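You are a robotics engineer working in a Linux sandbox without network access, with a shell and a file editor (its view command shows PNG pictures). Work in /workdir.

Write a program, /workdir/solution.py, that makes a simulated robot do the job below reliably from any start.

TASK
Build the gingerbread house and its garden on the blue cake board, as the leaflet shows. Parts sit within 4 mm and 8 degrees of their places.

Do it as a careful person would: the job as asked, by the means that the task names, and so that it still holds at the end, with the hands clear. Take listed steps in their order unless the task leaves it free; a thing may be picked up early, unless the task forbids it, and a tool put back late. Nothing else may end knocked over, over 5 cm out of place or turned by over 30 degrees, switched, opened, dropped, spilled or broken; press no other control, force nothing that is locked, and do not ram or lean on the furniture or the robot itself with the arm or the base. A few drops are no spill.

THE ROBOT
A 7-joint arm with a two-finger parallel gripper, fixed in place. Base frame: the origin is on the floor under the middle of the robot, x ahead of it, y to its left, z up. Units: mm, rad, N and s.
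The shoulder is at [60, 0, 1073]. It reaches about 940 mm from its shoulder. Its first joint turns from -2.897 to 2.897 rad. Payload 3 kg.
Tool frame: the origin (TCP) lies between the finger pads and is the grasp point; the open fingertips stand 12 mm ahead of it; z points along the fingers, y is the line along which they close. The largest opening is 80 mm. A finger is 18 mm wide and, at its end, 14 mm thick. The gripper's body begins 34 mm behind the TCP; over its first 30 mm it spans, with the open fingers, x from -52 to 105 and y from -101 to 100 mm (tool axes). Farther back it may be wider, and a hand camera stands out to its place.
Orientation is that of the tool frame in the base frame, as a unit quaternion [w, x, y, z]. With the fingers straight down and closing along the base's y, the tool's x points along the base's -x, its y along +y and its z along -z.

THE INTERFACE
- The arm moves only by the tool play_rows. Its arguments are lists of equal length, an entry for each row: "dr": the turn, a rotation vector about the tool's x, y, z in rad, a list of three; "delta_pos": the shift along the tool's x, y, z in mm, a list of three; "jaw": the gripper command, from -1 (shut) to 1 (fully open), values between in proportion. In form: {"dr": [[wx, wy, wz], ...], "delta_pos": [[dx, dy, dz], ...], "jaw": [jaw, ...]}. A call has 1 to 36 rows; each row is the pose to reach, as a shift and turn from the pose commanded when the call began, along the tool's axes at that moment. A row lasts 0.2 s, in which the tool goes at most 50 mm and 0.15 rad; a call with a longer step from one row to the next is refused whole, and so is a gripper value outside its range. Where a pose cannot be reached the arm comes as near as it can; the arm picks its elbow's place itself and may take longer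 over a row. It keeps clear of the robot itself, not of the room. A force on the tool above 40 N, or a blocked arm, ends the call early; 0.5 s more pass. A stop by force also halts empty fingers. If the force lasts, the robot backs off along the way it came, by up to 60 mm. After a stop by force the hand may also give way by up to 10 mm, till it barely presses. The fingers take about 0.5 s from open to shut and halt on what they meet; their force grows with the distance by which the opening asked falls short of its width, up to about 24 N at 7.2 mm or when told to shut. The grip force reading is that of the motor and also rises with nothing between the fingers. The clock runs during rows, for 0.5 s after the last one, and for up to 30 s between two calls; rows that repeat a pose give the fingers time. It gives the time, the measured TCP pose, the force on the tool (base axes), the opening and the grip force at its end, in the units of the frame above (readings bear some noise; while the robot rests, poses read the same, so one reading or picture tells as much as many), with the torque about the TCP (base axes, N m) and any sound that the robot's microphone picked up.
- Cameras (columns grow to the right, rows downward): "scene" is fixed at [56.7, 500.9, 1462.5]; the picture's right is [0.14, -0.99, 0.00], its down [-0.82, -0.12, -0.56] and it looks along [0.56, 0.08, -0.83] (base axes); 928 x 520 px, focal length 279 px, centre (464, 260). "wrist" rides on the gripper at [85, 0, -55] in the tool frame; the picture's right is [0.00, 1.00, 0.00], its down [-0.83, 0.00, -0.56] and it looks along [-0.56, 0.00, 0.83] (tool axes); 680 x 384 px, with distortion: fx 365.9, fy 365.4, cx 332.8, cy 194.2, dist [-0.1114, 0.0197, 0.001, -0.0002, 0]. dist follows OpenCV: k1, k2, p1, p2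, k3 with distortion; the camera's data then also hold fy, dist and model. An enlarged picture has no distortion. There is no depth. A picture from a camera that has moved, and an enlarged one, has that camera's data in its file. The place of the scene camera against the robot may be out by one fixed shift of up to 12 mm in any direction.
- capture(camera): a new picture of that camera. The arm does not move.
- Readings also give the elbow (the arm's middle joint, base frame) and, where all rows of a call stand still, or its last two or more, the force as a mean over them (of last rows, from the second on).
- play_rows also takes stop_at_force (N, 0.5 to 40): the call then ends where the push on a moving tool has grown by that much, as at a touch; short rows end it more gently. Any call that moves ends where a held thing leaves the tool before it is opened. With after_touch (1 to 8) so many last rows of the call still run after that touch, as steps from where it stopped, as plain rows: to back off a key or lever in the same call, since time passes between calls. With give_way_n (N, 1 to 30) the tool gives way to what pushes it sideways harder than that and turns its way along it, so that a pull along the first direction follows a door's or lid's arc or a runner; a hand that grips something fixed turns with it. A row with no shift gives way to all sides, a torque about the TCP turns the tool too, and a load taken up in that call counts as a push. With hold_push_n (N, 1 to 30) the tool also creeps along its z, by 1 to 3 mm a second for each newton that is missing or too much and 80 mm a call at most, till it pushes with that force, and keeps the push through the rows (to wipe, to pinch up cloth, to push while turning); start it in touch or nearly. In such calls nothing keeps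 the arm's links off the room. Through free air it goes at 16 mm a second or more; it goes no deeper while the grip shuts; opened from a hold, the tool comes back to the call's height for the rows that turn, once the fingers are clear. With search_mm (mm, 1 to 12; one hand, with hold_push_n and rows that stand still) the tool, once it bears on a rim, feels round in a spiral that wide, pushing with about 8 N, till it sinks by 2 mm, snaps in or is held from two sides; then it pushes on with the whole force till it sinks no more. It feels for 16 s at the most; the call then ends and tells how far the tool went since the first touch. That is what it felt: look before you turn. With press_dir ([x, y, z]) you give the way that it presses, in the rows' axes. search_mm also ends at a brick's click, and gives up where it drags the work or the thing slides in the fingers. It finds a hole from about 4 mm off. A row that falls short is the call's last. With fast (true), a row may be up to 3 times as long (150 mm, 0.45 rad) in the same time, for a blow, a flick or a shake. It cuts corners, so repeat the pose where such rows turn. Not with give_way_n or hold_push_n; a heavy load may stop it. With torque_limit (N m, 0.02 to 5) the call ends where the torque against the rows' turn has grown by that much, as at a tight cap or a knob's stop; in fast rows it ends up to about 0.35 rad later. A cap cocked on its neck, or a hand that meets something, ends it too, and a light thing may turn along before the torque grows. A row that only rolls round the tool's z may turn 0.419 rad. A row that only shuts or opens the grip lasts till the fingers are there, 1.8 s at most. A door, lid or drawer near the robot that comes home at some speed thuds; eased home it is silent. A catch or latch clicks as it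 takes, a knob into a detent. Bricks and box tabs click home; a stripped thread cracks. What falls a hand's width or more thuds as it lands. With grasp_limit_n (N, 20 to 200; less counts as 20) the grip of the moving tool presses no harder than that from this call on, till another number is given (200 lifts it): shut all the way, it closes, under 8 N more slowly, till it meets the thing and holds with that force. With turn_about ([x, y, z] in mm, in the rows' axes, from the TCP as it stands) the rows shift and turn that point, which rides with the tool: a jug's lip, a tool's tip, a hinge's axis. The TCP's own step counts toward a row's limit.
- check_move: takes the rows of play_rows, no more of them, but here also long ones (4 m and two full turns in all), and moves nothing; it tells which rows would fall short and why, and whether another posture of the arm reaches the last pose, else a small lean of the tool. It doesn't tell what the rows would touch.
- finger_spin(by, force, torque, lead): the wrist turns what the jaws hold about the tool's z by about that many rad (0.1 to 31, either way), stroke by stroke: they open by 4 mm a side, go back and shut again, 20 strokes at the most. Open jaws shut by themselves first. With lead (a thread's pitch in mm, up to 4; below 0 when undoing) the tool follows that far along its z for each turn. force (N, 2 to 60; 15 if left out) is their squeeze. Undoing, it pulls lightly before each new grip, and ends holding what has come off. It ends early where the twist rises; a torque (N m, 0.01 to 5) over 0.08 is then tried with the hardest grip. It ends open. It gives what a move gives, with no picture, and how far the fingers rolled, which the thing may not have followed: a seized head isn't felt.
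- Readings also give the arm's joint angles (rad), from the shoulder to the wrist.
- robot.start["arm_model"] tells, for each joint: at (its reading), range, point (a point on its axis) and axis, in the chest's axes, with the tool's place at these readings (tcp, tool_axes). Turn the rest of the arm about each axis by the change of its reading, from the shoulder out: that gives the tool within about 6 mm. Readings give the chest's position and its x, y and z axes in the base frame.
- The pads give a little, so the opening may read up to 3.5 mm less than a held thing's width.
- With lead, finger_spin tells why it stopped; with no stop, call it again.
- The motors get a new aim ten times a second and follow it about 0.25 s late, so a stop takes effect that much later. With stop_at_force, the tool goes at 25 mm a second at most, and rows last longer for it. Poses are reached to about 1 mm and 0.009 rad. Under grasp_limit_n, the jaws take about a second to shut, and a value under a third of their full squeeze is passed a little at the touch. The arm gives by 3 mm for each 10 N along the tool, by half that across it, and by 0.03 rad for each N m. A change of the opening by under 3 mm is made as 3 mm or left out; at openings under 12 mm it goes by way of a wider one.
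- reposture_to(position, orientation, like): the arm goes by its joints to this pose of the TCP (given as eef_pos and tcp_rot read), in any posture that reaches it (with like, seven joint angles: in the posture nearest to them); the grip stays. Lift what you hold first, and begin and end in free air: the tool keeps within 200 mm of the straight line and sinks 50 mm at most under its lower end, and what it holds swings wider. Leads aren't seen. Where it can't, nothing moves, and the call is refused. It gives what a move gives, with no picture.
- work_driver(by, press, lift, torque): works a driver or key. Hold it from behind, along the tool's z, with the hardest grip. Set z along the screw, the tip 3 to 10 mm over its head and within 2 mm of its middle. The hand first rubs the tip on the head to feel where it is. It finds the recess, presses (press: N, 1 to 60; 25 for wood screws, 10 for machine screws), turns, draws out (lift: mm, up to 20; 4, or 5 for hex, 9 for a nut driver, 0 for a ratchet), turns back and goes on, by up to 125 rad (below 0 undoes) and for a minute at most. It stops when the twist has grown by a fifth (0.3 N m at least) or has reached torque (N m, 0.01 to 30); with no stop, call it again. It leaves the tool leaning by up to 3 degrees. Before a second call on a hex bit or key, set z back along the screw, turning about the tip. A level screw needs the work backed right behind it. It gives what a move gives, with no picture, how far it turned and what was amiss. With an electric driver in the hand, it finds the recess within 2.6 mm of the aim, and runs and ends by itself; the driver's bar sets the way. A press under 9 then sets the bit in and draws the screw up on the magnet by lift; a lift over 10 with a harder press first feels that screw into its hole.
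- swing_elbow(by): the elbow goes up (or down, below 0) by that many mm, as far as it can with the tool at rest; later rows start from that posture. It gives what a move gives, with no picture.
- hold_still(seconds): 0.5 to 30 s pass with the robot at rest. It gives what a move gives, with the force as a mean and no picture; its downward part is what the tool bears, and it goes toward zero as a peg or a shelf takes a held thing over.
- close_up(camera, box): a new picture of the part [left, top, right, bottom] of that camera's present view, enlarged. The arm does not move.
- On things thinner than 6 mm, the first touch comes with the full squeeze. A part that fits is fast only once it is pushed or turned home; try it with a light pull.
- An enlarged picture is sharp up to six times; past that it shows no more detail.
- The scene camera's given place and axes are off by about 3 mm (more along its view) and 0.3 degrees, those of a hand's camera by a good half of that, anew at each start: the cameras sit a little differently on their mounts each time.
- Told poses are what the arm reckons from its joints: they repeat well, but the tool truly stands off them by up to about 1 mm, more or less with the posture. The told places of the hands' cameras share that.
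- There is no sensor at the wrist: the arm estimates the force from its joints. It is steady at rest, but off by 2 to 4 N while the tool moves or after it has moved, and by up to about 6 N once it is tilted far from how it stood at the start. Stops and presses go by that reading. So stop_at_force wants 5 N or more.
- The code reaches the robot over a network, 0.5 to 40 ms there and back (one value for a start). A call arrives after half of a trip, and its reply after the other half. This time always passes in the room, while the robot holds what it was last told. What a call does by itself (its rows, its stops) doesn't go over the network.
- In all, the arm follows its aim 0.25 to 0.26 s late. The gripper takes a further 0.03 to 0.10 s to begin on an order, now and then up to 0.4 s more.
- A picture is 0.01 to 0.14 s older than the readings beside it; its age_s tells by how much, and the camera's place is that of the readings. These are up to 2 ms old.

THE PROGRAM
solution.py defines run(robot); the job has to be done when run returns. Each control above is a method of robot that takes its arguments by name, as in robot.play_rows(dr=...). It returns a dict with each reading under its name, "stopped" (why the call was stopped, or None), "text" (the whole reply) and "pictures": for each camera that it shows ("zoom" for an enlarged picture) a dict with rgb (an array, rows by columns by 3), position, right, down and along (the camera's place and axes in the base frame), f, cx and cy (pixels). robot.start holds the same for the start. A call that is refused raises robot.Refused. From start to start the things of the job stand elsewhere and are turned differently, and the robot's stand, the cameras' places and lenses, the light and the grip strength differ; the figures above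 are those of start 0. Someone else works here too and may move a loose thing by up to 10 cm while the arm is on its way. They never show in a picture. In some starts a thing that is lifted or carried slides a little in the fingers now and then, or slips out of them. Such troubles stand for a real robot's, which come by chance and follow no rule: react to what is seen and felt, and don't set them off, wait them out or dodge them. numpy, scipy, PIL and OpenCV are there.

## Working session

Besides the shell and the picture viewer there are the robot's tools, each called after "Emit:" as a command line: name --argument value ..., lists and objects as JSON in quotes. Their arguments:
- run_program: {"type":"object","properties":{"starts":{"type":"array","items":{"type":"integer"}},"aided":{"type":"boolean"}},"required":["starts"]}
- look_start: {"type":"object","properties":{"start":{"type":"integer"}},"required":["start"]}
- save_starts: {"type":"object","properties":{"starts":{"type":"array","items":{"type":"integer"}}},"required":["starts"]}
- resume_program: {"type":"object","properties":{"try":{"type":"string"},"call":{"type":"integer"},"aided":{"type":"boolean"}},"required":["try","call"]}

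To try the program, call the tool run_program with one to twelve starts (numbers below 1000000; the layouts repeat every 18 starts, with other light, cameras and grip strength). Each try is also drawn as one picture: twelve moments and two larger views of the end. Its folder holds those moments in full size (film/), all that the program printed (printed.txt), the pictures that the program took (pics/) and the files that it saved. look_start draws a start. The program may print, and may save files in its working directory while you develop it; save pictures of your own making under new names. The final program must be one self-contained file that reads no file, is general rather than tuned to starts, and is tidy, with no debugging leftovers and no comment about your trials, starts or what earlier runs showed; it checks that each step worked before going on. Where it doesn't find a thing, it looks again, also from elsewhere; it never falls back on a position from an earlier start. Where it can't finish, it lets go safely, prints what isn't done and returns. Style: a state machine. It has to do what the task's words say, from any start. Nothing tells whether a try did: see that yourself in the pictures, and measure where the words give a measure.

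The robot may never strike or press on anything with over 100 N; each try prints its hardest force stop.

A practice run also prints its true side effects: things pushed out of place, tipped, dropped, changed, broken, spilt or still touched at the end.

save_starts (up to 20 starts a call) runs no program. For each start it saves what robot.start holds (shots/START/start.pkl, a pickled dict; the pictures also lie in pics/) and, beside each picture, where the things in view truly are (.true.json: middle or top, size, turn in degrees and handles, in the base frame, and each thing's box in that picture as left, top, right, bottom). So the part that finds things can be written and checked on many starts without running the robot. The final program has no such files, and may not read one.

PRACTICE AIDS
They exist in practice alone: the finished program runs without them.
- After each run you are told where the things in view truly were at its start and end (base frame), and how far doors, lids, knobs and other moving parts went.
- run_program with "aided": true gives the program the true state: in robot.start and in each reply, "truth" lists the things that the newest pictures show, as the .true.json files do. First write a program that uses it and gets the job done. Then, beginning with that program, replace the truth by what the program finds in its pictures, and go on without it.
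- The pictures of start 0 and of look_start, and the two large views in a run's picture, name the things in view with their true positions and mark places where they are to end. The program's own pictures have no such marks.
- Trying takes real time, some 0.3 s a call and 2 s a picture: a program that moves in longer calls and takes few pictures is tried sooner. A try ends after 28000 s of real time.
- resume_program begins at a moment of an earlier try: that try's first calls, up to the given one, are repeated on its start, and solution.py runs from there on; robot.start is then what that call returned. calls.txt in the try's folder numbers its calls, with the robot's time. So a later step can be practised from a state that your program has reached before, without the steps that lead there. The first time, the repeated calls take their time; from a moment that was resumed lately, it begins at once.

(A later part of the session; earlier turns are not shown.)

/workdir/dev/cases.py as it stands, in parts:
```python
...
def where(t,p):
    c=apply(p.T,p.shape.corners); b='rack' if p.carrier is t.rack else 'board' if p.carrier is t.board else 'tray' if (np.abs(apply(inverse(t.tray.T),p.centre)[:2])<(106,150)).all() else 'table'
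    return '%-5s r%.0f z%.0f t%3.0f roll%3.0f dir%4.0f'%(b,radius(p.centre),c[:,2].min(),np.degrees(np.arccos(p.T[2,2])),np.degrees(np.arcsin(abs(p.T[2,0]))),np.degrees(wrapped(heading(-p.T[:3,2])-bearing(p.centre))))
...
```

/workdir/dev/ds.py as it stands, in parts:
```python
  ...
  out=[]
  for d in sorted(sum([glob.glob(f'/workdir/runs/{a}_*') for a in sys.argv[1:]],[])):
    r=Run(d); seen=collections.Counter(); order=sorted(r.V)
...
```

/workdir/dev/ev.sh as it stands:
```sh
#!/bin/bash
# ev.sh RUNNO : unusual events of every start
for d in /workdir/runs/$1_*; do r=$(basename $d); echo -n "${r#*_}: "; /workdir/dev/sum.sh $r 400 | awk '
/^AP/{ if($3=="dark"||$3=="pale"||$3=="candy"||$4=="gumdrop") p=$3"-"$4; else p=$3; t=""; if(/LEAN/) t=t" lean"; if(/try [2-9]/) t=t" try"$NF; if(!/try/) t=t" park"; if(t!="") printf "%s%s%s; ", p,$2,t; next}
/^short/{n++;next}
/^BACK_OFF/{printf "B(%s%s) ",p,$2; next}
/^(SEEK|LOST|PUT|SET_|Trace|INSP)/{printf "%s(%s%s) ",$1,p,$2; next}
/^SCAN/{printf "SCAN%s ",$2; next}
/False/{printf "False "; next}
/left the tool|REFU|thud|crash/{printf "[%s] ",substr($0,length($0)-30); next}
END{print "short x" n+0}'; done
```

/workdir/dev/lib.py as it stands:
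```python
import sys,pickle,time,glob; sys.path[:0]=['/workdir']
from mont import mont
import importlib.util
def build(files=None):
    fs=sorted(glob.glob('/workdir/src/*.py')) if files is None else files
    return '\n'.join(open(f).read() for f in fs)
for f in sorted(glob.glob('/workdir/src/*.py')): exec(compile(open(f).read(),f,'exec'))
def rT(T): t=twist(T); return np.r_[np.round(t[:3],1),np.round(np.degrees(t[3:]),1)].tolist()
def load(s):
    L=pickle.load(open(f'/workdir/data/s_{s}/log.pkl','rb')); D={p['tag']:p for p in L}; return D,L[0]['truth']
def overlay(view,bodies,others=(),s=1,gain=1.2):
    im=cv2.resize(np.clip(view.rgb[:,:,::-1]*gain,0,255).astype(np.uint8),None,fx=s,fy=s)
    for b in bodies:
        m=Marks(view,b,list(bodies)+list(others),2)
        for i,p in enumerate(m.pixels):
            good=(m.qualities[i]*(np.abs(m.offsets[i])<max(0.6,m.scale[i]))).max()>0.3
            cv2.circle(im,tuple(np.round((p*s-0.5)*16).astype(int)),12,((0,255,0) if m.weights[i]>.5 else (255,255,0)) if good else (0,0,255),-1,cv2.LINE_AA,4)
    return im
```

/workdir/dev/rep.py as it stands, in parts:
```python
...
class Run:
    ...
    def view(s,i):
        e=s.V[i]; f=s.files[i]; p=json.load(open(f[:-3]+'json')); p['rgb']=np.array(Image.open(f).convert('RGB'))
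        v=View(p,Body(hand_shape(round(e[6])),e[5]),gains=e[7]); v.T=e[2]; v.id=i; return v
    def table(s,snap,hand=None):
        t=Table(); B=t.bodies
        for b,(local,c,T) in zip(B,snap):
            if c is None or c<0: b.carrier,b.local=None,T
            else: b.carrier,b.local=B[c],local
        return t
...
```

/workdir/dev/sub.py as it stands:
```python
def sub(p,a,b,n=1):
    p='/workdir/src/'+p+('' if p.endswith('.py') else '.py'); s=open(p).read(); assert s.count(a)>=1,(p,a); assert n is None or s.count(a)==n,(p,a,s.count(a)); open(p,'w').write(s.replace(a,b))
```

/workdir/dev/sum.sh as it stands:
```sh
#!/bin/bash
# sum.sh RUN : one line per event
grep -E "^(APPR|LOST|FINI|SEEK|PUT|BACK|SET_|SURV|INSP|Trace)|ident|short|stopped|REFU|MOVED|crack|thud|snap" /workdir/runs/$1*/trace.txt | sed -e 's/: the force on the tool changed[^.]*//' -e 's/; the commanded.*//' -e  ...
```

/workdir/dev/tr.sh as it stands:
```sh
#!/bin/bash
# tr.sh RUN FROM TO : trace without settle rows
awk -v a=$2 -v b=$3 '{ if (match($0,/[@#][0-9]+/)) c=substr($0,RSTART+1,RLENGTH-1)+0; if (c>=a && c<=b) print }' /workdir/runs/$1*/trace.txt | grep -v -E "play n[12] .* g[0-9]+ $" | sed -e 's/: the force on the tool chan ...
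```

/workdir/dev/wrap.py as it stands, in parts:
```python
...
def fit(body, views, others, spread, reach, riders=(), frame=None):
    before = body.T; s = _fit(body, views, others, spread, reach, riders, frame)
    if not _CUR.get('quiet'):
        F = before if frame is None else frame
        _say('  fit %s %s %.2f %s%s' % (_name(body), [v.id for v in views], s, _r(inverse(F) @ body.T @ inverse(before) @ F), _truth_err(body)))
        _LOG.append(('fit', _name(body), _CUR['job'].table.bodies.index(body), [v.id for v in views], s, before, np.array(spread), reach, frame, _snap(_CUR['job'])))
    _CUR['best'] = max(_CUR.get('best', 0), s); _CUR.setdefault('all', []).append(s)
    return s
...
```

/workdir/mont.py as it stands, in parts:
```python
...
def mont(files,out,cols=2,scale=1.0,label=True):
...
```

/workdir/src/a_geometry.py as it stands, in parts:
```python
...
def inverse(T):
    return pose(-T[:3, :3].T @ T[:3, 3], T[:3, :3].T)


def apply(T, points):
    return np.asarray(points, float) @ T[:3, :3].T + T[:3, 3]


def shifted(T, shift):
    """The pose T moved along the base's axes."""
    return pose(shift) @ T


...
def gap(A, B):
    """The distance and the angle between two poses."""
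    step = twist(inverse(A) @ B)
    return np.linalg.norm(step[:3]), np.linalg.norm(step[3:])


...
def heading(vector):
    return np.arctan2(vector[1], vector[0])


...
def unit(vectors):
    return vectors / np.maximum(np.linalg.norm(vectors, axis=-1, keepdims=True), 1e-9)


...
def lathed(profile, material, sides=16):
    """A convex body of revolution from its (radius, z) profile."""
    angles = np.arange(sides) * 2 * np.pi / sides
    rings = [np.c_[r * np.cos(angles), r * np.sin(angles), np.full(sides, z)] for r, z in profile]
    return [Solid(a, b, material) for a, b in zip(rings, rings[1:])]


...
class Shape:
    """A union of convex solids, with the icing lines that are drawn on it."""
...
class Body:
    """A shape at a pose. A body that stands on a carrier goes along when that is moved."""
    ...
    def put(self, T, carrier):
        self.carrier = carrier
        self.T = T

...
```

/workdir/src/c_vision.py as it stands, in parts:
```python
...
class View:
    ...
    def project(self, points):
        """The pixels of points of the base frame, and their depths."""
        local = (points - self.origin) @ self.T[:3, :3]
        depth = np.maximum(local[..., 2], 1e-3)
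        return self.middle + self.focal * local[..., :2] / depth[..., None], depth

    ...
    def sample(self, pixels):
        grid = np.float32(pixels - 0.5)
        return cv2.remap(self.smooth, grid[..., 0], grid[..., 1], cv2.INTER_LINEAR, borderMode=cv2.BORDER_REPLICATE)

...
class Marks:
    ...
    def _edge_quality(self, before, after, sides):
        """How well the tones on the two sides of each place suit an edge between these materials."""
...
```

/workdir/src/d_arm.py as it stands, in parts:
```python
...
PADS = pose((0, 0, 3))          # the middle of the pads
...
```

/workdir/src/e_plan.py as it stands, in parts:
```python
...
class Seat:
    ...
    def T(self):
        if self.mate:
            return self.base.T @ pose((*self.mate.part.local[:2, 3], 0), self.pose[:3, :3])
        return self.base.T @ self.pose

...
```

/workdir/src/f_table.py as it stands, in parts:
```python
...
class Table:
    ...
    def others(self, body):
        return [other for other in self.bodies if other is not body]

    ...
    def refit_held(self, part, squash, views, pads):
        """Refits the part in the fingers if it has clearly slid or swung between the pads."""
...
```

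```bash
cd /workdir; dev/tr.sh 042_start219 775 850 | cut -c1-130 | head -75; cat dev/audit.py | head -30
```

```text
GRASP @776 t1223 real2608 
   #777 play n3 d[-16.0,-0.1,33.4] f[0.7,-0.4,-0.6] w26.0 g0 
  fit candy stick [778,779] 0.89 [0 0.2 0|-0.1 0 0] err[0.2,-0.7,0.4] -0 t0
   #780 play n12 d[-13.5,0,30.4] f[0.1,0.9,0.3] w26.0 g0 
   #781 play n3 d[0,0,0] f[-0.1,0.2,0] w15.0 g0 
   #782 play n3 d[0,0,0] f[-0.2,0.3,-0.1] w11.7 g14 
LIFT @782 t1230 real2620 
   #783 play n6 d[6.5,0,-14.6] f[-0.3,0.1,-2.1] w11.7 g14 
   #784 play n5 d[10.2,0,-22.8] f[-1.0,-1.4,-3.7] w11.7 g13 
CARRY @784 t1233 real2627 
   #786 play n26 d[-43.8,-61.5,-85.5] f[0.2,1.0,-0.5] w11.7 g14 
   #787 play n25 d[61.7,-75.0,56.7] f[-0.6,0.5,2.2] w11.7 g14 
  held candy stick [788,789] as 0.62 best 0.64   err[-1.1,0.9,0.1] 0 t1
  fit board [788] 0.72 [0 -0.7 0.9|0 0.1 0] err[-0.2,-0.1,1.6] 0 t0
INSERT @789 t1245 real2657 
   #790 play n6 d[-8.9,0,19.8] f[1.3,0.7,2.2] w11.7 g13 
  held candy stick [791,792] as 0.58 best 0.65 MOVED [1.9 0.7 -1.7|0 -3.9 0]  err[-1.3,0.3,2.8] 0 t1
  fit board [791] 0.72 [0.3 0.2 1.0|0 0 0] err[0.1,-0.1,1.7] 0 t0
   #798 play n14 d[-9.5,-0.1,17.8] f[0.6,0.9,1.6] w11.7 g14 stopped in row 4
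  held candy stick [799,800] as 0.62 best 0.70 MOVED [2.0 -0.1 -2.3|-0.2 -2.9 -0.2]  err[-0.9,-0.2,5.2] -1 t4
  fit board [799] 0.72 [-0.2 0 1.2|0 0 0] err[0,0,1.8] 0 t0
BACK_OFF @800 t1255 real2686 
   #801 play n4 d[6.3,0.1,-11.9] f[1.0,-0.2,-1.0] w11.7 g14 
   #803 play n14 d[-10.3,0.1,17.1] f[1.0,0.5,2.0] w11.7 g13 stopped in row 11
   #805 play n6 d[10.4,-0.1,-17.3] f[0.7,0.7,-0.2] w11.7 g14 
  held candy stick [806,807] as 0.67 best 0.72   err[-1.8,0.1,2.3] -1 t7
  fit board [806] 0.77 [0.1 0 0.9|0 0 0] err[0.1,0,1.5] 0 t0
INSERT @807 t1264 real2711 
   #808 play n6 d[-11.8,0.2,19.7] f[1.6,1.1,1.4] w11.7 g13 
  held candy stick [809,810] as 0.63 best 0.75 MOVED [-2.2 0.3 0.4|-0.1 0.5 -0.1]  err[-2.7,0.4,1.6] -1 t7
  fit board [809] 0.77 [-0.1 -0.2 1.0|0 0 0] err[-0.1,-0.1,1.6] 0 t0
   #814 play n14 d[-10.5,0.1,17.9] f[-0.4,0.7,0.7] w11.7 g13 stopped in row 5
  held candy stick [815,816] as 0.68 best 0.71   err[-3.6,0,1.4] -1 t6
  fit board [815] 0.74 [0.2 0.3 0.9|0 0.1 0] err[0.2,0,1.5] 0 t0
BACK_OFF @816 t1272 real2734 
   #817 play n7 d[13.2,-0.1,-22.4] f[0.5,0.5,-1.3] w11.7 g13 
  held candy stick [818,819] as 0.73 best 0.73   err[-3.3,0.2,1.1] -1 t6
  fit board [818] 0.74 [-0.2 -0.2 0.8|0 0 0] err[-0.1,0,1.5] 0 t0
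INSERT @819 t1275 real2748 
   #820 play n6 d[-11.0,0.1,18.8] f[0.9,0,0.4] w11.7 g13 
  held candy stick [821,822] as 0.71 best 0.71   err[-3.5,1.0,1.6] -1 t6
  fit board [821] 0.76 [0.1 -0.1 1.2|0 0 0] err[0,-0.1,1.9] 0 t0
   #824 play n14 d[-10.3,0.1,17.5] f[-0.3,0.6,1.8] w11.7 g13 stopped in row 5
  held candy stick [825,826] as 0.68 best 0.70   err[-3.3,0.4,1.3] -1 t6
  fit board [825] 0.74 [-0.1 0 1.1|0 0 0] err[-0.1,-0.1,1.7] 0 t0
BACK_OFF @826 t1282 real2767 
   #827 play n7 d[13.4,-0.1,-22.7] f[0.6,-0.3,0.7] w11.7 g13 
  held candy stick [828,829] as 0.72 best 0.72   err[-3.3,0.4,1.4] -1 t6
  fit board [828] 0.74 [0.1 0.1 1.0|0 0 0] err[0,-0.1,1.6] 0 t0
INSERT @829 t1285 real2776 
   #830 play n6 d[-11.1,0.1,18.9] f[1.0,-0.8,0.2] w11.7 g13 
  held candy stick [831,832] as 0.70 best 0.71   err[-2.8,0.4,1.6] -1 t6
  fit board [831] 0.74 [-0.2 0 0.9|0 0 0] err[-0.1,0,1.5] 0 t0
   #835 play n14 d[-10.5,0.1,17.8] f[0.9,-0.8,0.6] w11.7 g14 stopped in row 5
  held candy stick [836,837] as 0.71 best 0.72   err[-2.8,0.7,0.9] -2 t6
  fit board [836] 0.77 [0.2 -0.1 1.0|0 0.1 0] err[0,-0.2,1.7] 0 t0
BACK_OFF @837 t1293 real2796 
   #838 play n7 d[13.5,-0.2,-22.9] f[1.5,0.4,-0.2] w11.7 g13 
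  held candy stick [839,840] as 0.73 best 0.73   err[-3.6,0.5,1.3] -2 t6
  fit board [839] 0.74 [-0.1 0.3 1.0|0 0 0] err[0.2,0.1,1.6] 0 t0
INSERT @840 t1296 real2806 
   #841 play n6 d[-11.1,0.1,18.8] f[1.1,-0.4,0.5] w11.7 g13 
  held candy stick [842,843] as 0.71 best 0.72   err[-3.3,0,0.7] -2 t6
  fit board [842] 0.74 [0 -0.1 1.0|0 0 0] err[0.1,0,1.7] 0 t0
   #845 play n14 d[-10.6,0.1,18.0] f[1.1,0.9,0.7] w11.7 g13 stopped in row 7
  held candy stick [846,847] as 0.68 best 0.70   err[-2.5,0.1,1.1] -2 t6
  fit board [846] 0.75 [-0.2 -0.3 1.0|0 0.1 0] err[-0.2,-0.1,1.7] 0 t0
BACK_OFF @847 t1303 real2827 
   #848 play n5 d[8.9,-0.1,-15.0] f[1.0,0.1,-1.1] w11.7 g13 
   #850 play n14 d[-10.2,0.1,17.2] f[-1.3,-2.1,4.7] w11.6 g13 stopped in row 14
"""audit.py RUN : the last true pose of each seated part against its seat on the true board"""
import pickle,glob,sys,numpy as np
exec(''.join(open(f).read() for f in sorted(glob.glob('/workdir/src/*.py'))))
for d in sorted(glob.glob(f'/workdir/runs/{sys.argv[1]}*/log.pkl')):
    L=pickle.load(open(d,'rb')); tab=Table(); steps=leaflet_steps(tab.board); seats=[s for st in steps for s in st]
    for s in seats: s.mate=None
    end=[e for e in L if e[0]=='state'][-1][3]; tab.board.T=end['snap'][1][2]
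    truths=[e[10] for e in L if e[0]=='view' and e[10]]
    tb=[t for T in truths for t in T if 'board' in t['name']][-1]
    tab.board.T=pose((*(np.array(tb['centre'][:2])),754),Z*heading(tab.board.T[:3,0]))
    out=[]
    for s in seats:
        c=apply(s.T,KINDS[s.name].shape.centre); key=s.name.split()[-1] if 'gum' in s.name else s.name
        hits=[t for T in truths for t in T if key in t['name'] and np.linalg.norm(c-t['centre'])<15]
        if not hits: out.append(f'{s.name}:UNSEEN'); continue
        t=hits[-1]; off=tab.board.T[:3,:3].T@(t['centre']-c); tilt=t['tilt']-(38 if key=='roof' else 0)
        yaw=0 if KINDS[s.name].symmetry>2 else np.degrees(wrapped(2*(rad(t['yaw'])-heading(s.T[:3,0])))/2)
        if np.linalg.norm(off)>2 or abs(tilt)>2 or abs(yaw)>2: out.append('%s %s tilt %.0f yaw %.0f'%(s.name,off.round(1).tolist(),tilt,yaw))
    print(d.split('/')[3],'; '.join(out) or 'all within 2 mm / 2 deg')
```

```bash
cd /workdir; ./py rep.py 042_start219 3 0.7 r789 789 792 800 r810 822; grep -h "APPROACH.*candy" runs/042_*/trace.txt | cut -d' ' -f5-14 | sort | uniq -c | sort -rn | head -20; diff <(grep -A3 "^def stick" src_bak9/*.py) <(grep -A3 "^def stick" src/*.py)
```

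```text
      5 candy stick grip [0.0 1.2 45.7|-18.8 18.8 88.6] open 26/26
      4 candy stick grip [1.1 0.5 45.7|-4.7 23.7 22.2] open 26/26
      3 candy stick grip [0.9 0.9 45.7|-9.4 22.7 44.3] open 26/26
      2 candy stick grip [1.2 -0.0 45.7|37.4 -0.0 176.1] open 26/26
      2 candy stick grip [0.5 1.1 45.7|-23.5 -15.7 -110.6] open 26/26
      2 candy stick grip [0.5 1.1 45.7|-14.1 21.1 66.5] open 26/26
      2 candy stick grip [0.4 0.4 45.9|-4.7 11.4 44.8] open 26/26
      2 candy stick grip [-0.9 0.9 45.7|-28.2 11.7 132.6] open 26/26
      1 candy stick grip [1.1 0.5 45.7|-32.8 -6.5 -154.4] open 26/26
      1 candy stick grip [0.0 1.2 45.7|-18.8 -18.8 -88.6] open 26/26
      1 candy stick grip [0.0 0.6 45.9|-9.4 9.4 89.6] open 26/26
      1 candy stick grip [-0.9 -0.9 45.7|28.2 11.7 -132.6] open 26/26
      1 candy stick grip [-0.6 0.2 45.9|-16.5 3.3 156.7] open 26/26
      1 candy stick grip [-0.5 1.1 45.7|-23.5 15.7 110.6] open 26/26
      1 candy stick grip [-0.0 13.0 47.8|-41.9 41.9 82.7] open 26/26
      1 candy stick grip [-0.0 11.3 48.0|-33.9 -33.9 -85.3] open 26/26
1,4c1,9
< src_bak9/b_shapes.py:def stick_shape():
< src_bak9/b_shapes.py-    return Shape(lathed([(6, 0), (6, 56)], WHITE))
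< src_bak9/b_shapes.py-
< src_bak9/b_shapes.py-
---
> src/b_shapes.py:def stick_shape():
> src/b_shapes.py-    return Shape(lathed([(4.6, 0), (6, 1.5), (6, 54.5), (4.6, 56)], CANDY))
> src/b_shapes.py-
> src/b_shapes.py-
> --
> src/e_plan.py:def stick():
> src/e_plan.py-    holds = grips(12, ALL_ROUND, [(0, 0, 35)], SLIGHT) + grips(12, ALL_ROUND, [(0, 0, 43)], SLIGHT, 1.5)
> src/e_plan.py-    return Kind(stick_shape(), 16, holds, across(12, 46, 28, 10), 3.2, face=(0, 0, 0))
> src/e_plan.py-
```

View /workdir/m.png

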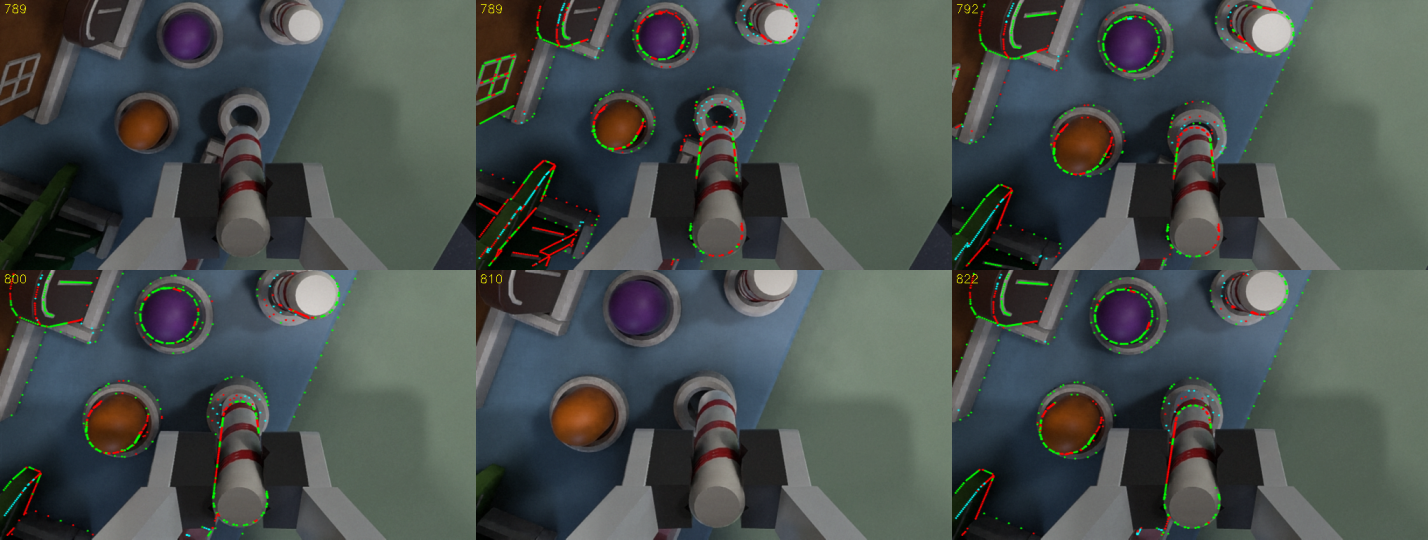

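```bash
cd /workdir; cat > dev/t6.py <<'E'
from rep import *
ims=[]
for run in ('042_start202','042_start208','042_start212','042_start217','042_start215'):
    r=Run(run)
    for e in r.F:
        if e[1]=='candy stick' and e[6] is None and e[4]>0.7 and r.V[e[3][-1]][8] in('check','examine'):
            t=r.table(e[9]); p=t.bodies[e[2]]
            for i in e[3]:
                v=r.view(i)
                if v.focal<500: continue
                # unroll
                eye=apply(inverse(p.T),v.origin); a0=heading(eye)
                z,a=np.mgrid[60:-4:-0.2,-1.3:1.3:0.04]
                P=np.stack([6*np.cos(a+a0),6*np.sin(a+a0),z],-1)
                im=np.clip(v.sample(v.project(apply(p.T,P))[0])[:,:,::-1]*1.3,0,255).astype(np.uint8).copy()
                for k in range(0,57,8): cv2.line(im,(0,int((60-k)*5)),(5,int((60-k)*5)),(0,255,255))
                ims.append(im)
print(len(ims)); mont(ims[:22],'/workdir/m.png',22,1)
E
./py t6.py
```

```text
14
```

View /workdir/m.png

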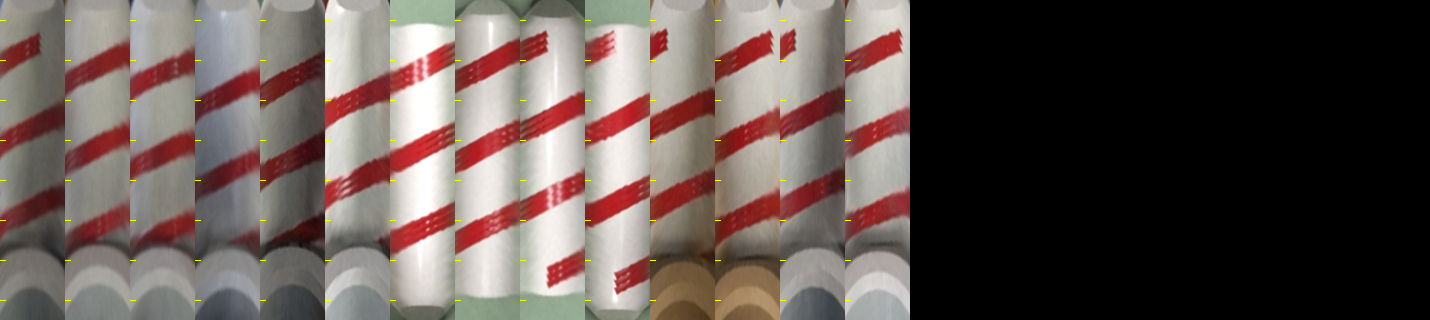

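```bash
cd /workdir; cat > dev/t3.py <<'E'
from sub import sub
sub('c_vision','''        if CANDY in self.sides:
            on_stripe = self._edge_quality(before, after, np.where(self.sides == CANDY, RED, self.sides))
''','''        if self.striped.any():
            on_stripe = self._edge_quality(before, after, np.where(self.striped, RED, self.sides))
''')
sub('c_vision','''        self.own_side = (owner[1:] == 0)[:, shown]
''','''        self.own_side = (owner[1:] == 0)[:, shown]
        self.striped = (self.sides == CANDY) & (np.abs(unit(course[kept])[:, 2]) > 0.9)     # but its ends are white
''')
E
./py t3.py; cat > dev/t7.py <<'E'
"""replay held fits: t7.py name runs..."""
from rep import *
name=sys.argv[1]; E=[]
for d in sorted(sum([glob.glob(f'/workdir/runs/{a}_*') for a in sys.argv[2:]],[])):
    r=Run(d); S=r.S
    for k,e in enumerate(S):
        if e[1]!='carry' or S[k-1][1]!='lift': continue
        t=r.table(e[3]['snap']); pl=e[3]['plan']; p=t.parts[pl['part']]
        if p.name!=name: continue
        local=e[3]['snap'][t.bodies.index(p)][0]; ids=[i for i in sorted(r.V) if i>e[2]][:4]; out=[]
        for a in (0,2):
            if len(ids)<a+2 or r.V[ids[a+1]][3]<400 or r.V[ids[a]][8] not in('carry','insert'): break
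            V=[r.view(i) for i in ids[a:a+2]]; t=r.table(r.V[ids[a]][9]); p=t.parts[pl['part']]; H=V[0].hand.T; p.put(H@local,None); b=p.T
            tr=min(r.V[ids[a+1]][10] or r.V[ids[a]][10],key=lambda x:np.linalg.norm(x['centre']-p.centre)); e0=p.centre-tr['centre']
            t.refit_held(p,pl['grip']['squash'],V,H@PADS); local=inverse(H)@p.T
            out.append('-' if gap(b,p.T)[0]<0.01 else 'MOVED %s err %s->%s t%s'%(rT(inverse(H@PADS)@p.T@inverse(b)@H@PADS),e0.round(1).tolist(),(p.centre-tr['centre']).round(1).tolist(),tr['tilt']))
        E.append(out)
        if any(x!='-' for x in out): print(d[-12:],ids[0],out)
print(len(E),'picks')
E
./py t7.py "candy stick" 042
```

```text
042_start201 763 ['-', 'MOVED [1.8, 0.6, -2.3, -0.0, 0.0, -0.0] err [-0.1, 0.9, 0.1]->[0.3, 0.0, 3.0] t0']
042_start201 1014 ['MOVED [-0.2, -0.4, -0.8, -0.1, -3.4, -0.1] err [0.1, -0.8, 1.0]->[0.3, -2.2, 1.7] t1', '-']
042_start212 833 ['-', 'MOVED [1.1, 0.5, -1.2, 0.1, 0.5, 0.0] err [0.8, -0.9, 0.2]->[0.5, -1.9, 1.6] t0']
042_start213 776 ['MOVED [0.1, -0.1, 0.9, -0.0, 0.9, -0.0] err [-1.6, -0.0, -0.0]->[-0.9, -0.1, -0.8] t0', '-']
042_start215 1214 ['MOVED [1.9, 0.5, -2.0, -0.1, -3.2, -0.1] err [-1.2, 0.5, 0.0]->[-1.3, -0.0, 2.7] t179', '-']
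042_start216 751 ['-', 'MOVED [1.9, 0.1, -0.6, 0.0, 0.7, 0.0] err [-1.6, 0.1, -0.3]->[-0.2, -0.7, 1.0] t1']
042_start216 974 ['MOVED [-0.2, 0.0, -0.8, -0.2, -4.5, -0.1] err [0.3, 0.6, 0.2]->[0.4, 2.1, 0.9] t0', '-']
042_start216 1009 ['MOVED [1.8, 0.4, -2.7, -0.2, -3.3, -0.1] err [0.5, -0.7, 0.4]->[-0.0, -1.0, 3.6] t0', '-']
042_start219 751 ['MOVED [1.7, 0.1, -2.4, 0.1, -0.2, 0.0] err [0.0, -0.1, -0.2]->[-0.1, 0.4, 2.7] t0', '-']
042_start219 1003 ['MOVED [0.1, 0.6, 0.1, -0.1, -2.0, -0.0] err [-1.6, 0.5, -0.5]->[-2.2, 0.1, -0.6] t1', '-']
042_start220 1187 ['MOVED [-3.8, 0.2, 8.3, -0.0, -4.2, -0.0] err [-0.5, -0.8, 12.4]->[-1.7, -0.5, 3.3] t2', '-']
042_start220 1308 ['MOVED [-0.0, 0.6, -1.2, -0.0, -0.1, -0.0] err [-0.0, -0.9, 0.3]->[0.7, -1.2, 1.4] t1', '-']
29 picks
```

```bash
cd /workdir; sed -i 's/^name=sys.argv\[1\]; E=\[\]/name=sys.argv[1]; E=[]; import os; exec(os.environ.get("PRE",""))/' dev/t7.py
(PRE='KINDS[name].shape=Shape(lathed([(6,0),(6,56)],WHITE))' ./py t7.py "candy stick" 042 > /tmp/a.txt; PRE='KINDS[name].shape=Shape(lathed([(6,0),(6,56)],CANDY))' ./py t7.py "candy stick" 042 > /tmp/b.txt ) &
PRE='KINDS[name].shape=Shape(lathed([(4.6, 0), (6, 1.5), (6, 54.5), (4.6, 56)],WHITE))' ./py t7.py "candy stick" 042 > /tmp/c.txt; wait; cat /tmp/a.txt /tmp/b.txt /tmp/c.txt | cut -c5-130
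```

```text
start201 763 ['-', 'MOVED [1.9, 0.6, -1.5, -0.0, -1.5, -0.0] err [-0.1, 0.9, 0.1]->[0.3, 0.1, 2.3] t0']
start201 1014 ['-', 'MOVED [1.7, -0.1, -3.2, -0.1, -2.3, -0.1] err [-0.1, -0.7, 0.2]->[-0.0, -1.1, 3.9] t1']
start212 793 ['-', 'MOVED [0.1, 0.1, 0.9, 0.1, -0.8, 0.1] err [0.4, 0.0, 0.0]->[0.1, -0.0, -0.8] t0']
start213 776 ['MOVED [0.1, -0.2, 1.7, 0.0, -0.3, 0.0] err [-1.6, -0.0, -0.0]->[-0.9, -0.1, -1.5] t0', '-']
start215 1214 ['-', 'MOVED [0.1, 0.1, 0.7, 0.0, 1.0, 0.0] err [-1.2, -0.1, -0.3]->[-0.6, -0.4, -0.8] t179']
start216 751 ['-', 'MOVED [0.1, 0.1, 1.4, 0.0, -0.3, 0.0] err [-1.6, 0.1, -0.3]->[-1.2, -0.2, -1.5] t1']
start216 1009 ['-', 'MOVED [1.8, -0.1, -1.6, 0.0, -1.5, 0.0] err [0.7, -1.4, 0.1]->[1.3, -1.6, 2.3] t0']
start220 1187 ['MOVED [-3.0, -0.2, 9.8, 0.1, 0.8, 0.0] err [-0.5, -0.8, 12.4]->[0.9, -1.1, 2.3] t2', '-']
start220 1308 ['MOVED [-0.0, 0.6, -0.4, -0.0, -1.3, -0.0] err [-0.0, -0.9, 0.3]->[0.7, -1.2, 0.7] t1', '-']
icks
start201 763 ['-', 'MOVED [1.9, 0.6, -1.5, -0.0, -1.5, -0.0] err [-0.1, 0.9, 0.1]->[0.3, 0.0, 2.3] t0']
start201 1014 ['MOVED [1.7, -0.3, -3.6, -0.0, -2.4, -0.0] err [0.1, -0.8, 1.0]->[0.1, -1.5, 5.0] t1', '-']
start215 1214 ['MOVED [-2.1, 0.4, 1.3, -0.1, -3.4, -0.1] err [-1.2, 0.5, 0.0]->[-3.5, 0.7, -2.0] t179', '-']
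start216 751 ['-', 'MOVED [0.1, 0.1, 1.3, -0.0, -0.3, -0.0] err [-1.6, 0.1, -0.3]->[-1.2, -0.2, -1.4] t1']
start216 1009 ['-', 'MOVED [1.8, -0.1, -1.6, 0.0, -1.5, 0.0] err [0.7, -1.4, 0.1]->[1.3, -1.6, 2.3] t0']
start219 1003 ['MOVED [0.0, 0.6, 0.8, -0.1, -3.0, -0.1] err [-1.6, 0.5, -0.5]->[-2.2, 0.1, -1.2] t1', '-']
start220 1187 ['MOVED [-1.8, -0.0, 3.8, -0.0, -2.5, -0.0] err [-0.5, -0.8, 12.4]->[-1.3, -0.4, 8.3] t2', '-']
start220 1308 ['MOVED [1.8, 0.6, -1.7, -0.0, -1.8, -0.0] err [-0.0, -0.9, 0.3]->[0.3, -0.2, 2.6] t1', '-']
icks
start201 763 ['-', 'MOVED [1.8, 0.6, -2.2, 0.0, -0.0, 0.0] err [-0.1, 0.9, 0.1]->[0.3, 0.1, 2.9] t0']
start202 734 ['-', 'MOVED [1.8, -0.1, -1.1, 0.0, 0.2, 0.0] err [-0.6, 0.4, 0.1]->[0.6, 0.0, 1.8] t0']
start208 858 ['MOVED [1.1, -0.3, -1.0, -0.1, 0.6, -0.0] err [-0.2, 0.4, -0.1]->[0.1, -0.6, 1.1] t0', '-']
start212 793 ['MOVED [1.8, 0.3, -1.3, 0.2, -0.0, 0.1] err [0.2, -0.3, -0.5]->[-1.0, -0.6, 1.5] t0', '-']
start213 776 ['-', 'MOVED [0.1, -0.1, 0.6, -0.0, 1.0, -0.0] err [-1.1, 0.6, -0.0]->[-0.5, 0.5, -0.6] t0']
start215 1214 ['-', 'MOVED [-0.1, 0.1, -0.7, -0.1, -2.7, -0.1] err [-1.2, -0.1, -0.3]->[-2.3, 0.1, 0.4] t179']
start216 751 ['-', 'MOVED [1.8, 0.1, -0.6, 0.0, 0.7, 0.0] err [-1.6, 0.1, -0.3]->[-0.2, -0.7, 1.0] t1']
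start216 974 ['-', 'MOVED [0.1, -0.0, -0.3, 0.1, 1.6, 0.0] err [-0.0, 0.8, 0.5]->[-0.1, 0.2, 0.8] t0']
start216 1009 ['-', 'MOVED [-0.2, -0.1, -1.5, -0.0, -2.8, -0.0] err [0.7, -1.4, 0.1]->[-0.6, -0.7, 1.4] t0']
start219 751 ['MOVED [1.7, 0.1, -2.4, 0.1, -0.1, 0.0] err [0.0, -0.1, -0.2]->[-0.1, 0.5, 2.7] t0', '-']
start219 788 ['-', 'MOVED [1.8, 0.6, -1.1, 0.1, 0.2, 0.1] err [-1.1, 0.9, 0.4]->[-0.2, -0.1, 2.2] t1']
start220 1187 ['MOVED [-2.9, -0.2, 8.9, 0.1, 2.2, 0.0] err [-0.5, -0.8, 12.4]->[1.1, -1.1, 3.2] t2', '-']
start220 1308 ['MOVED [1.7, 0.6, -2.4, -0.0, -0.5, -0.0] err [-0.0, -0.9, 0.3]->[0.3, -0.2, 3.2] t1', '-']
icks
```

```bash
cd /workdir; for r in 037 038 039; do dev/ev.sh $r | grep -o "B(candy-stick" | wc -l; ls -d runs/${r}_* | wc -l; done; cat > dev/t8.py <<'E'
from rep import *
name='candy stick'; D=[]
for d in sorted(glob.glob('/workdir/runs/042_*')):
    r=Run(d); S=r.S
    for k,e in enumerate(S):
        if e[1]!='carry' or S[k-1][1]!='lift': continue
        t=r.table(e[3]['snap']); pl=e[3]['plan']; p=t.parts[pl['part']]
        if p.name!=name: continue
        local=e[3]['snap'][t.bodies.index(p)][0]; ids=[i for i in sorted(r.V) if i>e[2]][:2]
        if r.V[ids[1]][3]<400 or r.V[ids[0]][8]!='carry': continue
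        V=[r.view(i) for i in ids]; t=r.table(r.V[ids[0]][9]); p=t.parts[pl['part']]; H=V[0].hand.T; p.put(H@local,None)
        tr=min(r.V[ids[1]][10] or r.V[ids[0]][10],key=lambda x:np.linalg.norm(x['centre']-p.centre))
        if np.linalg.norm(p.centre-tr['centre'])<3: D.append((V,t,p,H,p.T,tr))
D=D[int(sys.argv[1])::2]; print(len(D))
for R,c,h in ((6,0,0),(6.15,0,0),(6,.6,.6),(6.15,.6,.6),(6.15,1,1),(6.3,1,1),(6,1.4,1.5),(6.15,1.4,1.5),(6.15,1,2)):
    sh=Shape(lathed([(R-c,0),(R,h),(R,56-h),(R-c,56)] if c else [(R,0),(R,56)],CANDY)); out=[]
    for V,t,p,H,T,tr in D:
        def att(sl,sp):
            b=Body(sh,shifted(T,-Z*sl)); s=fit(b,V,t.others(p),sp,4,frame=H@PADS); return s,b.T
        a,_=att(0,(0.05,0.1,0.05,0.0005,0.0005,0.0005)); s,B=max((att(sl,(0.5,0.25,1.5,.003,0.03,0.004)) for sl in (0,-4,4)),key=lambda f:f[0]-0.004*gap(T,f[1])[0])
        out.append([a,s,(B-T)[2,3],np.linalg.norm((B-T)[:2,3]),np.degrees(gap(T,B)[1])])
    out=np.array(out); print(R,c,h,out.mean(0).round(2),'max gain',np.sort(out[:,1]-out[:,0])[-3:].round(2),flush=True)
E
./py t8.py 0 > /tmp/a.txt & ./py t8.py 1 > /tmp/b.txt; wait; cat /tmp/a.txt /tmp/b.txt
```

```text
0
6
0
12
12
6
11
6 0 0 [0.6  0.65 0.59 0.87 1.47] max gain [0.06 0.08 0.09]
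6.15 0 0 [0.62 0.65 0.35 0.68 1.07] max gain [0.05 0.11 0.12]
6 0.6 0.6 [0.59 0.64 0.25 0.85 0.9 ] max gain [0.1  0.12 0.13]
6.15 0.6 0.6 [0.59 0.66 0.03 1.21 1.13] max gain [0.13 0.13 0.14]
6.15 1 1 [0.59 0.66 0.23 0.98 0.99] max gain [0.15 0.15 0.16]
6.3 1 1 [0.6  0.68 0.45 1.05 0.96] max gain [0.16 0.18 0.19]
6 1.4 1.5 [0.57 0.65 0.55 1.13 0.95] max gain [0.13 0.16 0.2 ]
6.15 1.4 1.5 [0.59 0.65 0.55 0.98 1.  ] max gain [0.14 0.15 0.2 ]
6.15 1 2 [0.58 0.65 1.03 1.19 1.28] max gain [0.11 0.14 0.19]
10
6 0 0 [ 0.64  0.67 -0.32  1.    1.4 ] max gain [0.04 0.1  0.1 ]
6.15 0 0 [ 0.64  0.67 -0.35  1.04  1.45] max gain [0.03 0.09 0.14]
6 0.6 0.6 [0.63 0.67 0.79 0.74 1.23] max gain [0.05 0.09 0.18]
6.15 0.6 0.6 [0.63 0.68 0.67 0.92 1.26] max gain [0.06 0.12 0.18]
6.15 1 1 [0.63 0.67 0.42 0.79 0.9 ] max gain [0.07 0.11 0.19]
6.3 1 1 [0.64 0.68 0.76 1.02 0.98] max gain [0.07 0.08 0.19]
6 1.4 1.5 [0.61 0.68 1.03 1.24 1.25] max gain [0.09 0.1  0.22]
6.15 1.4 1.5 [0.62 0.67 1.36 0.96 0.89] max gain [0.09 0.1  0.19]
6.15 1 2 [0.62 0.68 0.83 1.09 1.29] max gain [0.09 0.15 0.2 ]
```

```bash
cd /workdir; cat > dev/t3.py <<'E'
from sub import sub
sub('b_shapes','lathed([(4.6, 0), (6, 1.5), (6, 54.5), (4.6, 56)], CANDY)','lathed([(6, 0), (6, 56)], CANDY)')
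E
./py t3.py; dev/tr.sh 042_start218 24 100 | cut -c1-125 | head -64
```

```text
   #25 play n24 d[296.7,446.8,74.9] f[-1.0,-0.3,-1.1] w79.9 g0 
  locate rack [5,23,26] True 0.69 [217.2 383.3 750.0|0 0 -47.5] 
  locate roof [5,23,26] True 0.74 [713.3 218.4 748.2|0 0 -42.7]  err[-4.7,-0.6,4.2] 0 t0
  locate roof [5,23,26] True 0.72 [793.1 144.5 748.9|0 0 -42.7]  err[-4.9,0.5,4.8] 0 t0
  locate chimney [5,23,26] True 0.74 [586.0 64.7 746.9|0 0 22.5] 
  locate orange gumdrop [5,23,26] True 0.99 [593.4 137.5 747.8|0 0 62.0] 
  locate purple gumdrop [5,23,26] True 0.98 [563.2 108.6 747.3|0 0 -20.2] 
  locate yellow gumdrop [5,23,26] True 0.84 [646.5 134.0 747.0|0 0 149.8] 
  locate tray [5,23,26] True 0.51 [701.8 122.2 740.0|0 0 137.4] 
CHOOSE @26 t50 real280 
APPROACH @27 t50 real314 gable grip [0 0 87.0|0 0 180.0] open 21/21 try 1
   #28 play n3 d[0,0,0] f[-1.0,-0.3,-1.0] w20.8 g0 
   #30 play n19 d[-190.3,-84.4,139.7] f[-1.8,1.7,-1.1] w20.8 g0 
  fit rack [31] 0.68 [1.1 1.1 1.1|0 0 -0.1]
  fit gable [31] 0.96 [0.1 0.1 0|0 0 0.1] err[-0.7,-1.3,1.7] 1 t0
GRASP @31 t86 real325 
  fit gable [33] 0.95 [0 0 0|0.1 0 0.1] err[-0.7,-1.4,1.7] 1 t0
   #35 play n14 d[0.1,0,41.0] f[-0.7,-0.4,0.2] w20.8 g0 
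   #38 play n3 d[0,0,0] f[-1.7,-0.5,-0.3] w9.7 g0 
   #39 play n3 d[0,0,0] f[-1.2,-0.5,0.5] w5.7 g18 
LIFT @39 t96 real343 
   #40 play n6 d[0,0,-16.0] f[-1.2,1.1,-0.4] w5.7 g18 
   #41 play n5 d[0.1,0.1,-25.0] f[-0.5,1.8,0.3] w5.7 g18 
CARRY @41 t100 real352 
   #43 play n15 d[282.9,28.7,1.2] f[-1.5,0.8,-0.4] w5.7 g19 
  held gable [44] as 0.55 best 0.97 MOVED [0.2 0.6 0.6|0 0.3 0.3]  err[-0.6,-0.8,0.5] 0 t0
  fit board [44] 0.75 [0.3 -0.1 0.3|0 0 0.1] err[-1.6,-0.7,0.9] 0 t0
INSERT @44 t103 real363 
   #45 play n6 d[-0.1,0,21.2] f[-1.3,1.3,1.1] w5.7 g18 
  held gable [46] as 0.97 best 0.98   err[-0.3,-1.0,0] 0 t0
  fit board [46] 0.76 [0 0.1 0.5|0 0 0] err[-1.5,-0.7,1.2] 0 t0
   #50 play n12 d[0.1,0,17.4] f[-1.2,0.7,-0.3] w5.7 g18 stopped in row 8
  held gable [51] as 0.94 best 0.98   err[0.7,-1.6,0.1] -1 t2
  fit board [51] 0.76 [0.3 0.4 0.5|0 0 0] err[-1.0,-0.7,1.1] 0 t0
BACK_OFF @51 t111 real388 
   #52 play n5 d[-0.1,-0.1,-18.4] f[-1.6,0.8,-1.6] w5.7 g18 
   #55 play n14 d[0,0,20.0] f[-0.5,-0.5,-0.3] w5.7 g18 stopped in row 14
   #57 play n6 d[0,0,-20.2] f[-0.8,0.4,-1.6] w5.7 g18 
  held gable [58] as 0.95 best 0.97   err[0.2,-1.8,0.3] -1 t1
  fit board [58] 0.75 [-0.2 -0.5 0.2|0 0 0] err[-1.6,-0.8,0.9] 0 t0
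INSERT @58 t121 real416 
   #59 play n6 d[0,0,22.1] f[-1.1,0.5,0] w5.7 g18 
  held gable [60] as 0.97 best 0.97   err[0.1,-1.2,0.7] -1 t1
  fit board [60] 0.75 [0.5 0.5 0.4|0 0 0] err[-0.8,-0.9,1.1] 0 t0
   #63 play n12 d[0.1,0,17.6] f[-0.7,-0.6,-0.7] w5.7 g18 stopped in row 7
  held gable [64] as 0.93 best 0.97   err[0.6,-1.9,0.1] -1 t2
  fit board [64] 0.76 [-0.5 -0.2 0.6|0 0 0] err[-1.3,-0.6,1.3] 0 t0
BACK_OFF @64 t128 real431 
   #65 play n7 d[-0.3,0,-27.5] f[-0.8,1.1,-2.7] w5.7 g18 
  held gable [66] as 0.96 best 0.98   err[0.3,-2.1,0.4] -1 t1
  fit board [66] 0.76 [-0.1 -0.2 0.2|0 0 -0.1] err[-1.4,-0.7,0.9] 0 t0
INSERT @66 t131 real440 
   #67 play n6 d[0.2,0,22.1] f[0.4,1.4,-1.2] w5.7 g18 
  held gable [68] as 0.96 best 0.98   err[0.5,-1.7,0.5] -1 t1
  fit board [68] 0.76 [0.4 0 0.6|0 0 0] err[-1.2,-0.9,1.2] 0 t0
   #70 play n12 d[0,0,17.4] f[0.9,0.1,-0.4] w5.7 g19 stopped in row 8
  held gable [71] as 0.94 best 0.97   err[0.1,-1.3,0.1] -1 t1
  fit board [71] 0.78 [-0.3 0.2 0.7|0 0 0] err[-1.2,-0.6,1.3] 0 t0
BACK_OFF @71 t137 real455 
   #72 play n8 d[0,0.1,-29.6] f[0.2,0.5,-1.5] w5.7 g18 
  held gable [73] as 0.96 best 0.98   err[0.2,-1.1,0.7] -0 t1
  fit board [73] 0.76 [0.2 -0.3 0.3|0 0 0] err[-1.4,-0.9,1.0] 0 t0
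INSERT @73 t139 real462 
   #74 play n6 d[0,0,22.4] f[-1.2,0.6,1.3] w5.7 g18 
```

```bash
cd /workdir; dev/tr.sh 042_start218 74 270 | grep -E "stopped|^[A-Z]|ident" | grep -v -E "^(INSERT)" | cut -c1-110 | paste - - | cut -c1-150| head -30; ./py rep.py 042_start218 3 0.75 44 r46 r51 51 r64 r71
```

```text
   #77 play n12 d[0,0,17.2] f[-1.2,0.1,1.7] w5.7 g19 stopped in row 8	BACK_OFF @78 t145 real479 
   #85 play n12 d[0,0,17.2] f[-0.8,1.6,1.6] w5.7 g18 stopped in row 9	BACK_OFF @86 t155 real506 
   #91 play n14 d[0.1,0,20.0] f[-1.7,0.5,-1.5] w5.7 g18 stopped in row 14	   #98 play n12 d[0.1,0,17.9] f[-0.4,1.4,1.0] w5.7 g18 stopped in row 8
BACK_OFF @99 t172 real555 	   #105 play n13 d[0,0,18.1] f[-1.1,-0.8,-1.8] w5.7 g18 stopped in row 9
BACK_OFF @106 t181 real583 	   #114 play n12 d[-0.7,0,17.3] f[-1.6,-0.7,-0.3] w5.7 g19 stopped in row 8
BACK_OFF @115 t192 real612 	   #124 play n12 d[-0.7,0,17.7] f[1.0,0,-0.1] w5.7 g18 stopped in row 9
BACK_OFF @125 t203 real647 	   #128 play n14 d[-0.8,0,20.0] f[-1.6,2.1,-0.4] w5.7 g18 stopped in row 14
   #138 play n12 d[-0.7,0,17.2] f[0.6,0.8,1.5] w5.7 g19 stopped in row 10	BACK_OFF @139 t222 real699 
   #145 play n12 d[-0.7,0,17.5] f[0,0.6,1.7] w5.7 g19 stopped in row 10	BACK_OFF @146 t231 real727 
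   #154 play n12 d[-1.6,0,17.4] f[-0.3,1.1,1.1] w5.7 g19 stopped in row 6	BACK_OFF @155 t241 real757 
PUT_BACK @156 t243 real762 	CARRY @157 t243 real763 
   #166 play n11 d[-1.4,0,16.1] f[-1.0,1.0,-0.5] w5.7 g18 stopped in row 8	BACK_OFF @167 t254 real804 
   #172 play n14 d[-1.8,0,19.9] f[-2.0,-0.1,-0.9] w5.7 g18 stopped in row 14	   #179 play n11 d[-1.3,0,15.6] f[-0.8,-1.0,1.0] w5.7 g18 stopped in row 
BACK_OFF @180 t273 real862 	RELEASE @190 t285 real904 gable off [-0.5 0 1.5|-0.2 -0.1 0.2]
CHECK @192 t290 real920 gable off [0 0 0|0 0 0]	  ident gable [195,196,200,201] True [0.83,0.83,0.83,0.83] [0 -0.4 0.2|0 0 0.2]  err[-1.1,-0.4,0.9] -0
CHOOSE @201 t305 real952 	APPROACH @202 t305 real958 gable grip [0 0 87.0|0 0 180.0] open 21/21 try 1
GRASP @206 t316 real969 	LIFT @212 t324 real987 
CARRY @214 t327 real996 	RELEASE @225 t341 real1038 gable off [0.9 0 -0.2|-0.1 -0.2 -0.2]
CHECK @227 t346 real1047 gable off [0 0 0|0 0 0]	  ident gable [230,231,235,236] True [0.91,0.91,0.91,0.91] [0 -0.3 0|-0.2 0.1 0.2]  err[-1.5,-0.2,1.0
CHOOSE @236 t358 real1072 	APPROACH @237 t358 real1077 gable grip [-1.2 0 86.7|-37.4 0 176.1] open 21/21 try 2
GRASP @241 t368 real1086 	LIFT @247 t376 real1100 
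CARRY @249 t380 real1109 	RELEASE @258 t391 real1149 gable off [0.1 -0.1 1.6|0 0.3 0]
CHECK @260 t397 real1160 gable off [0 0 0|0 0 0]	  ident gable [263,264,268,269] True [0.88,0.89,0.89,0.89] [-0.2 -0.1 0.2|0 0.1 0.2]  err[-1.3,-0.6,0
CHOOSE @269 t410 real1192 	APPROACH @270 t410 real1200 wall grip [0 0 45.0|0 0 180.0] open 21/21 try 1
```

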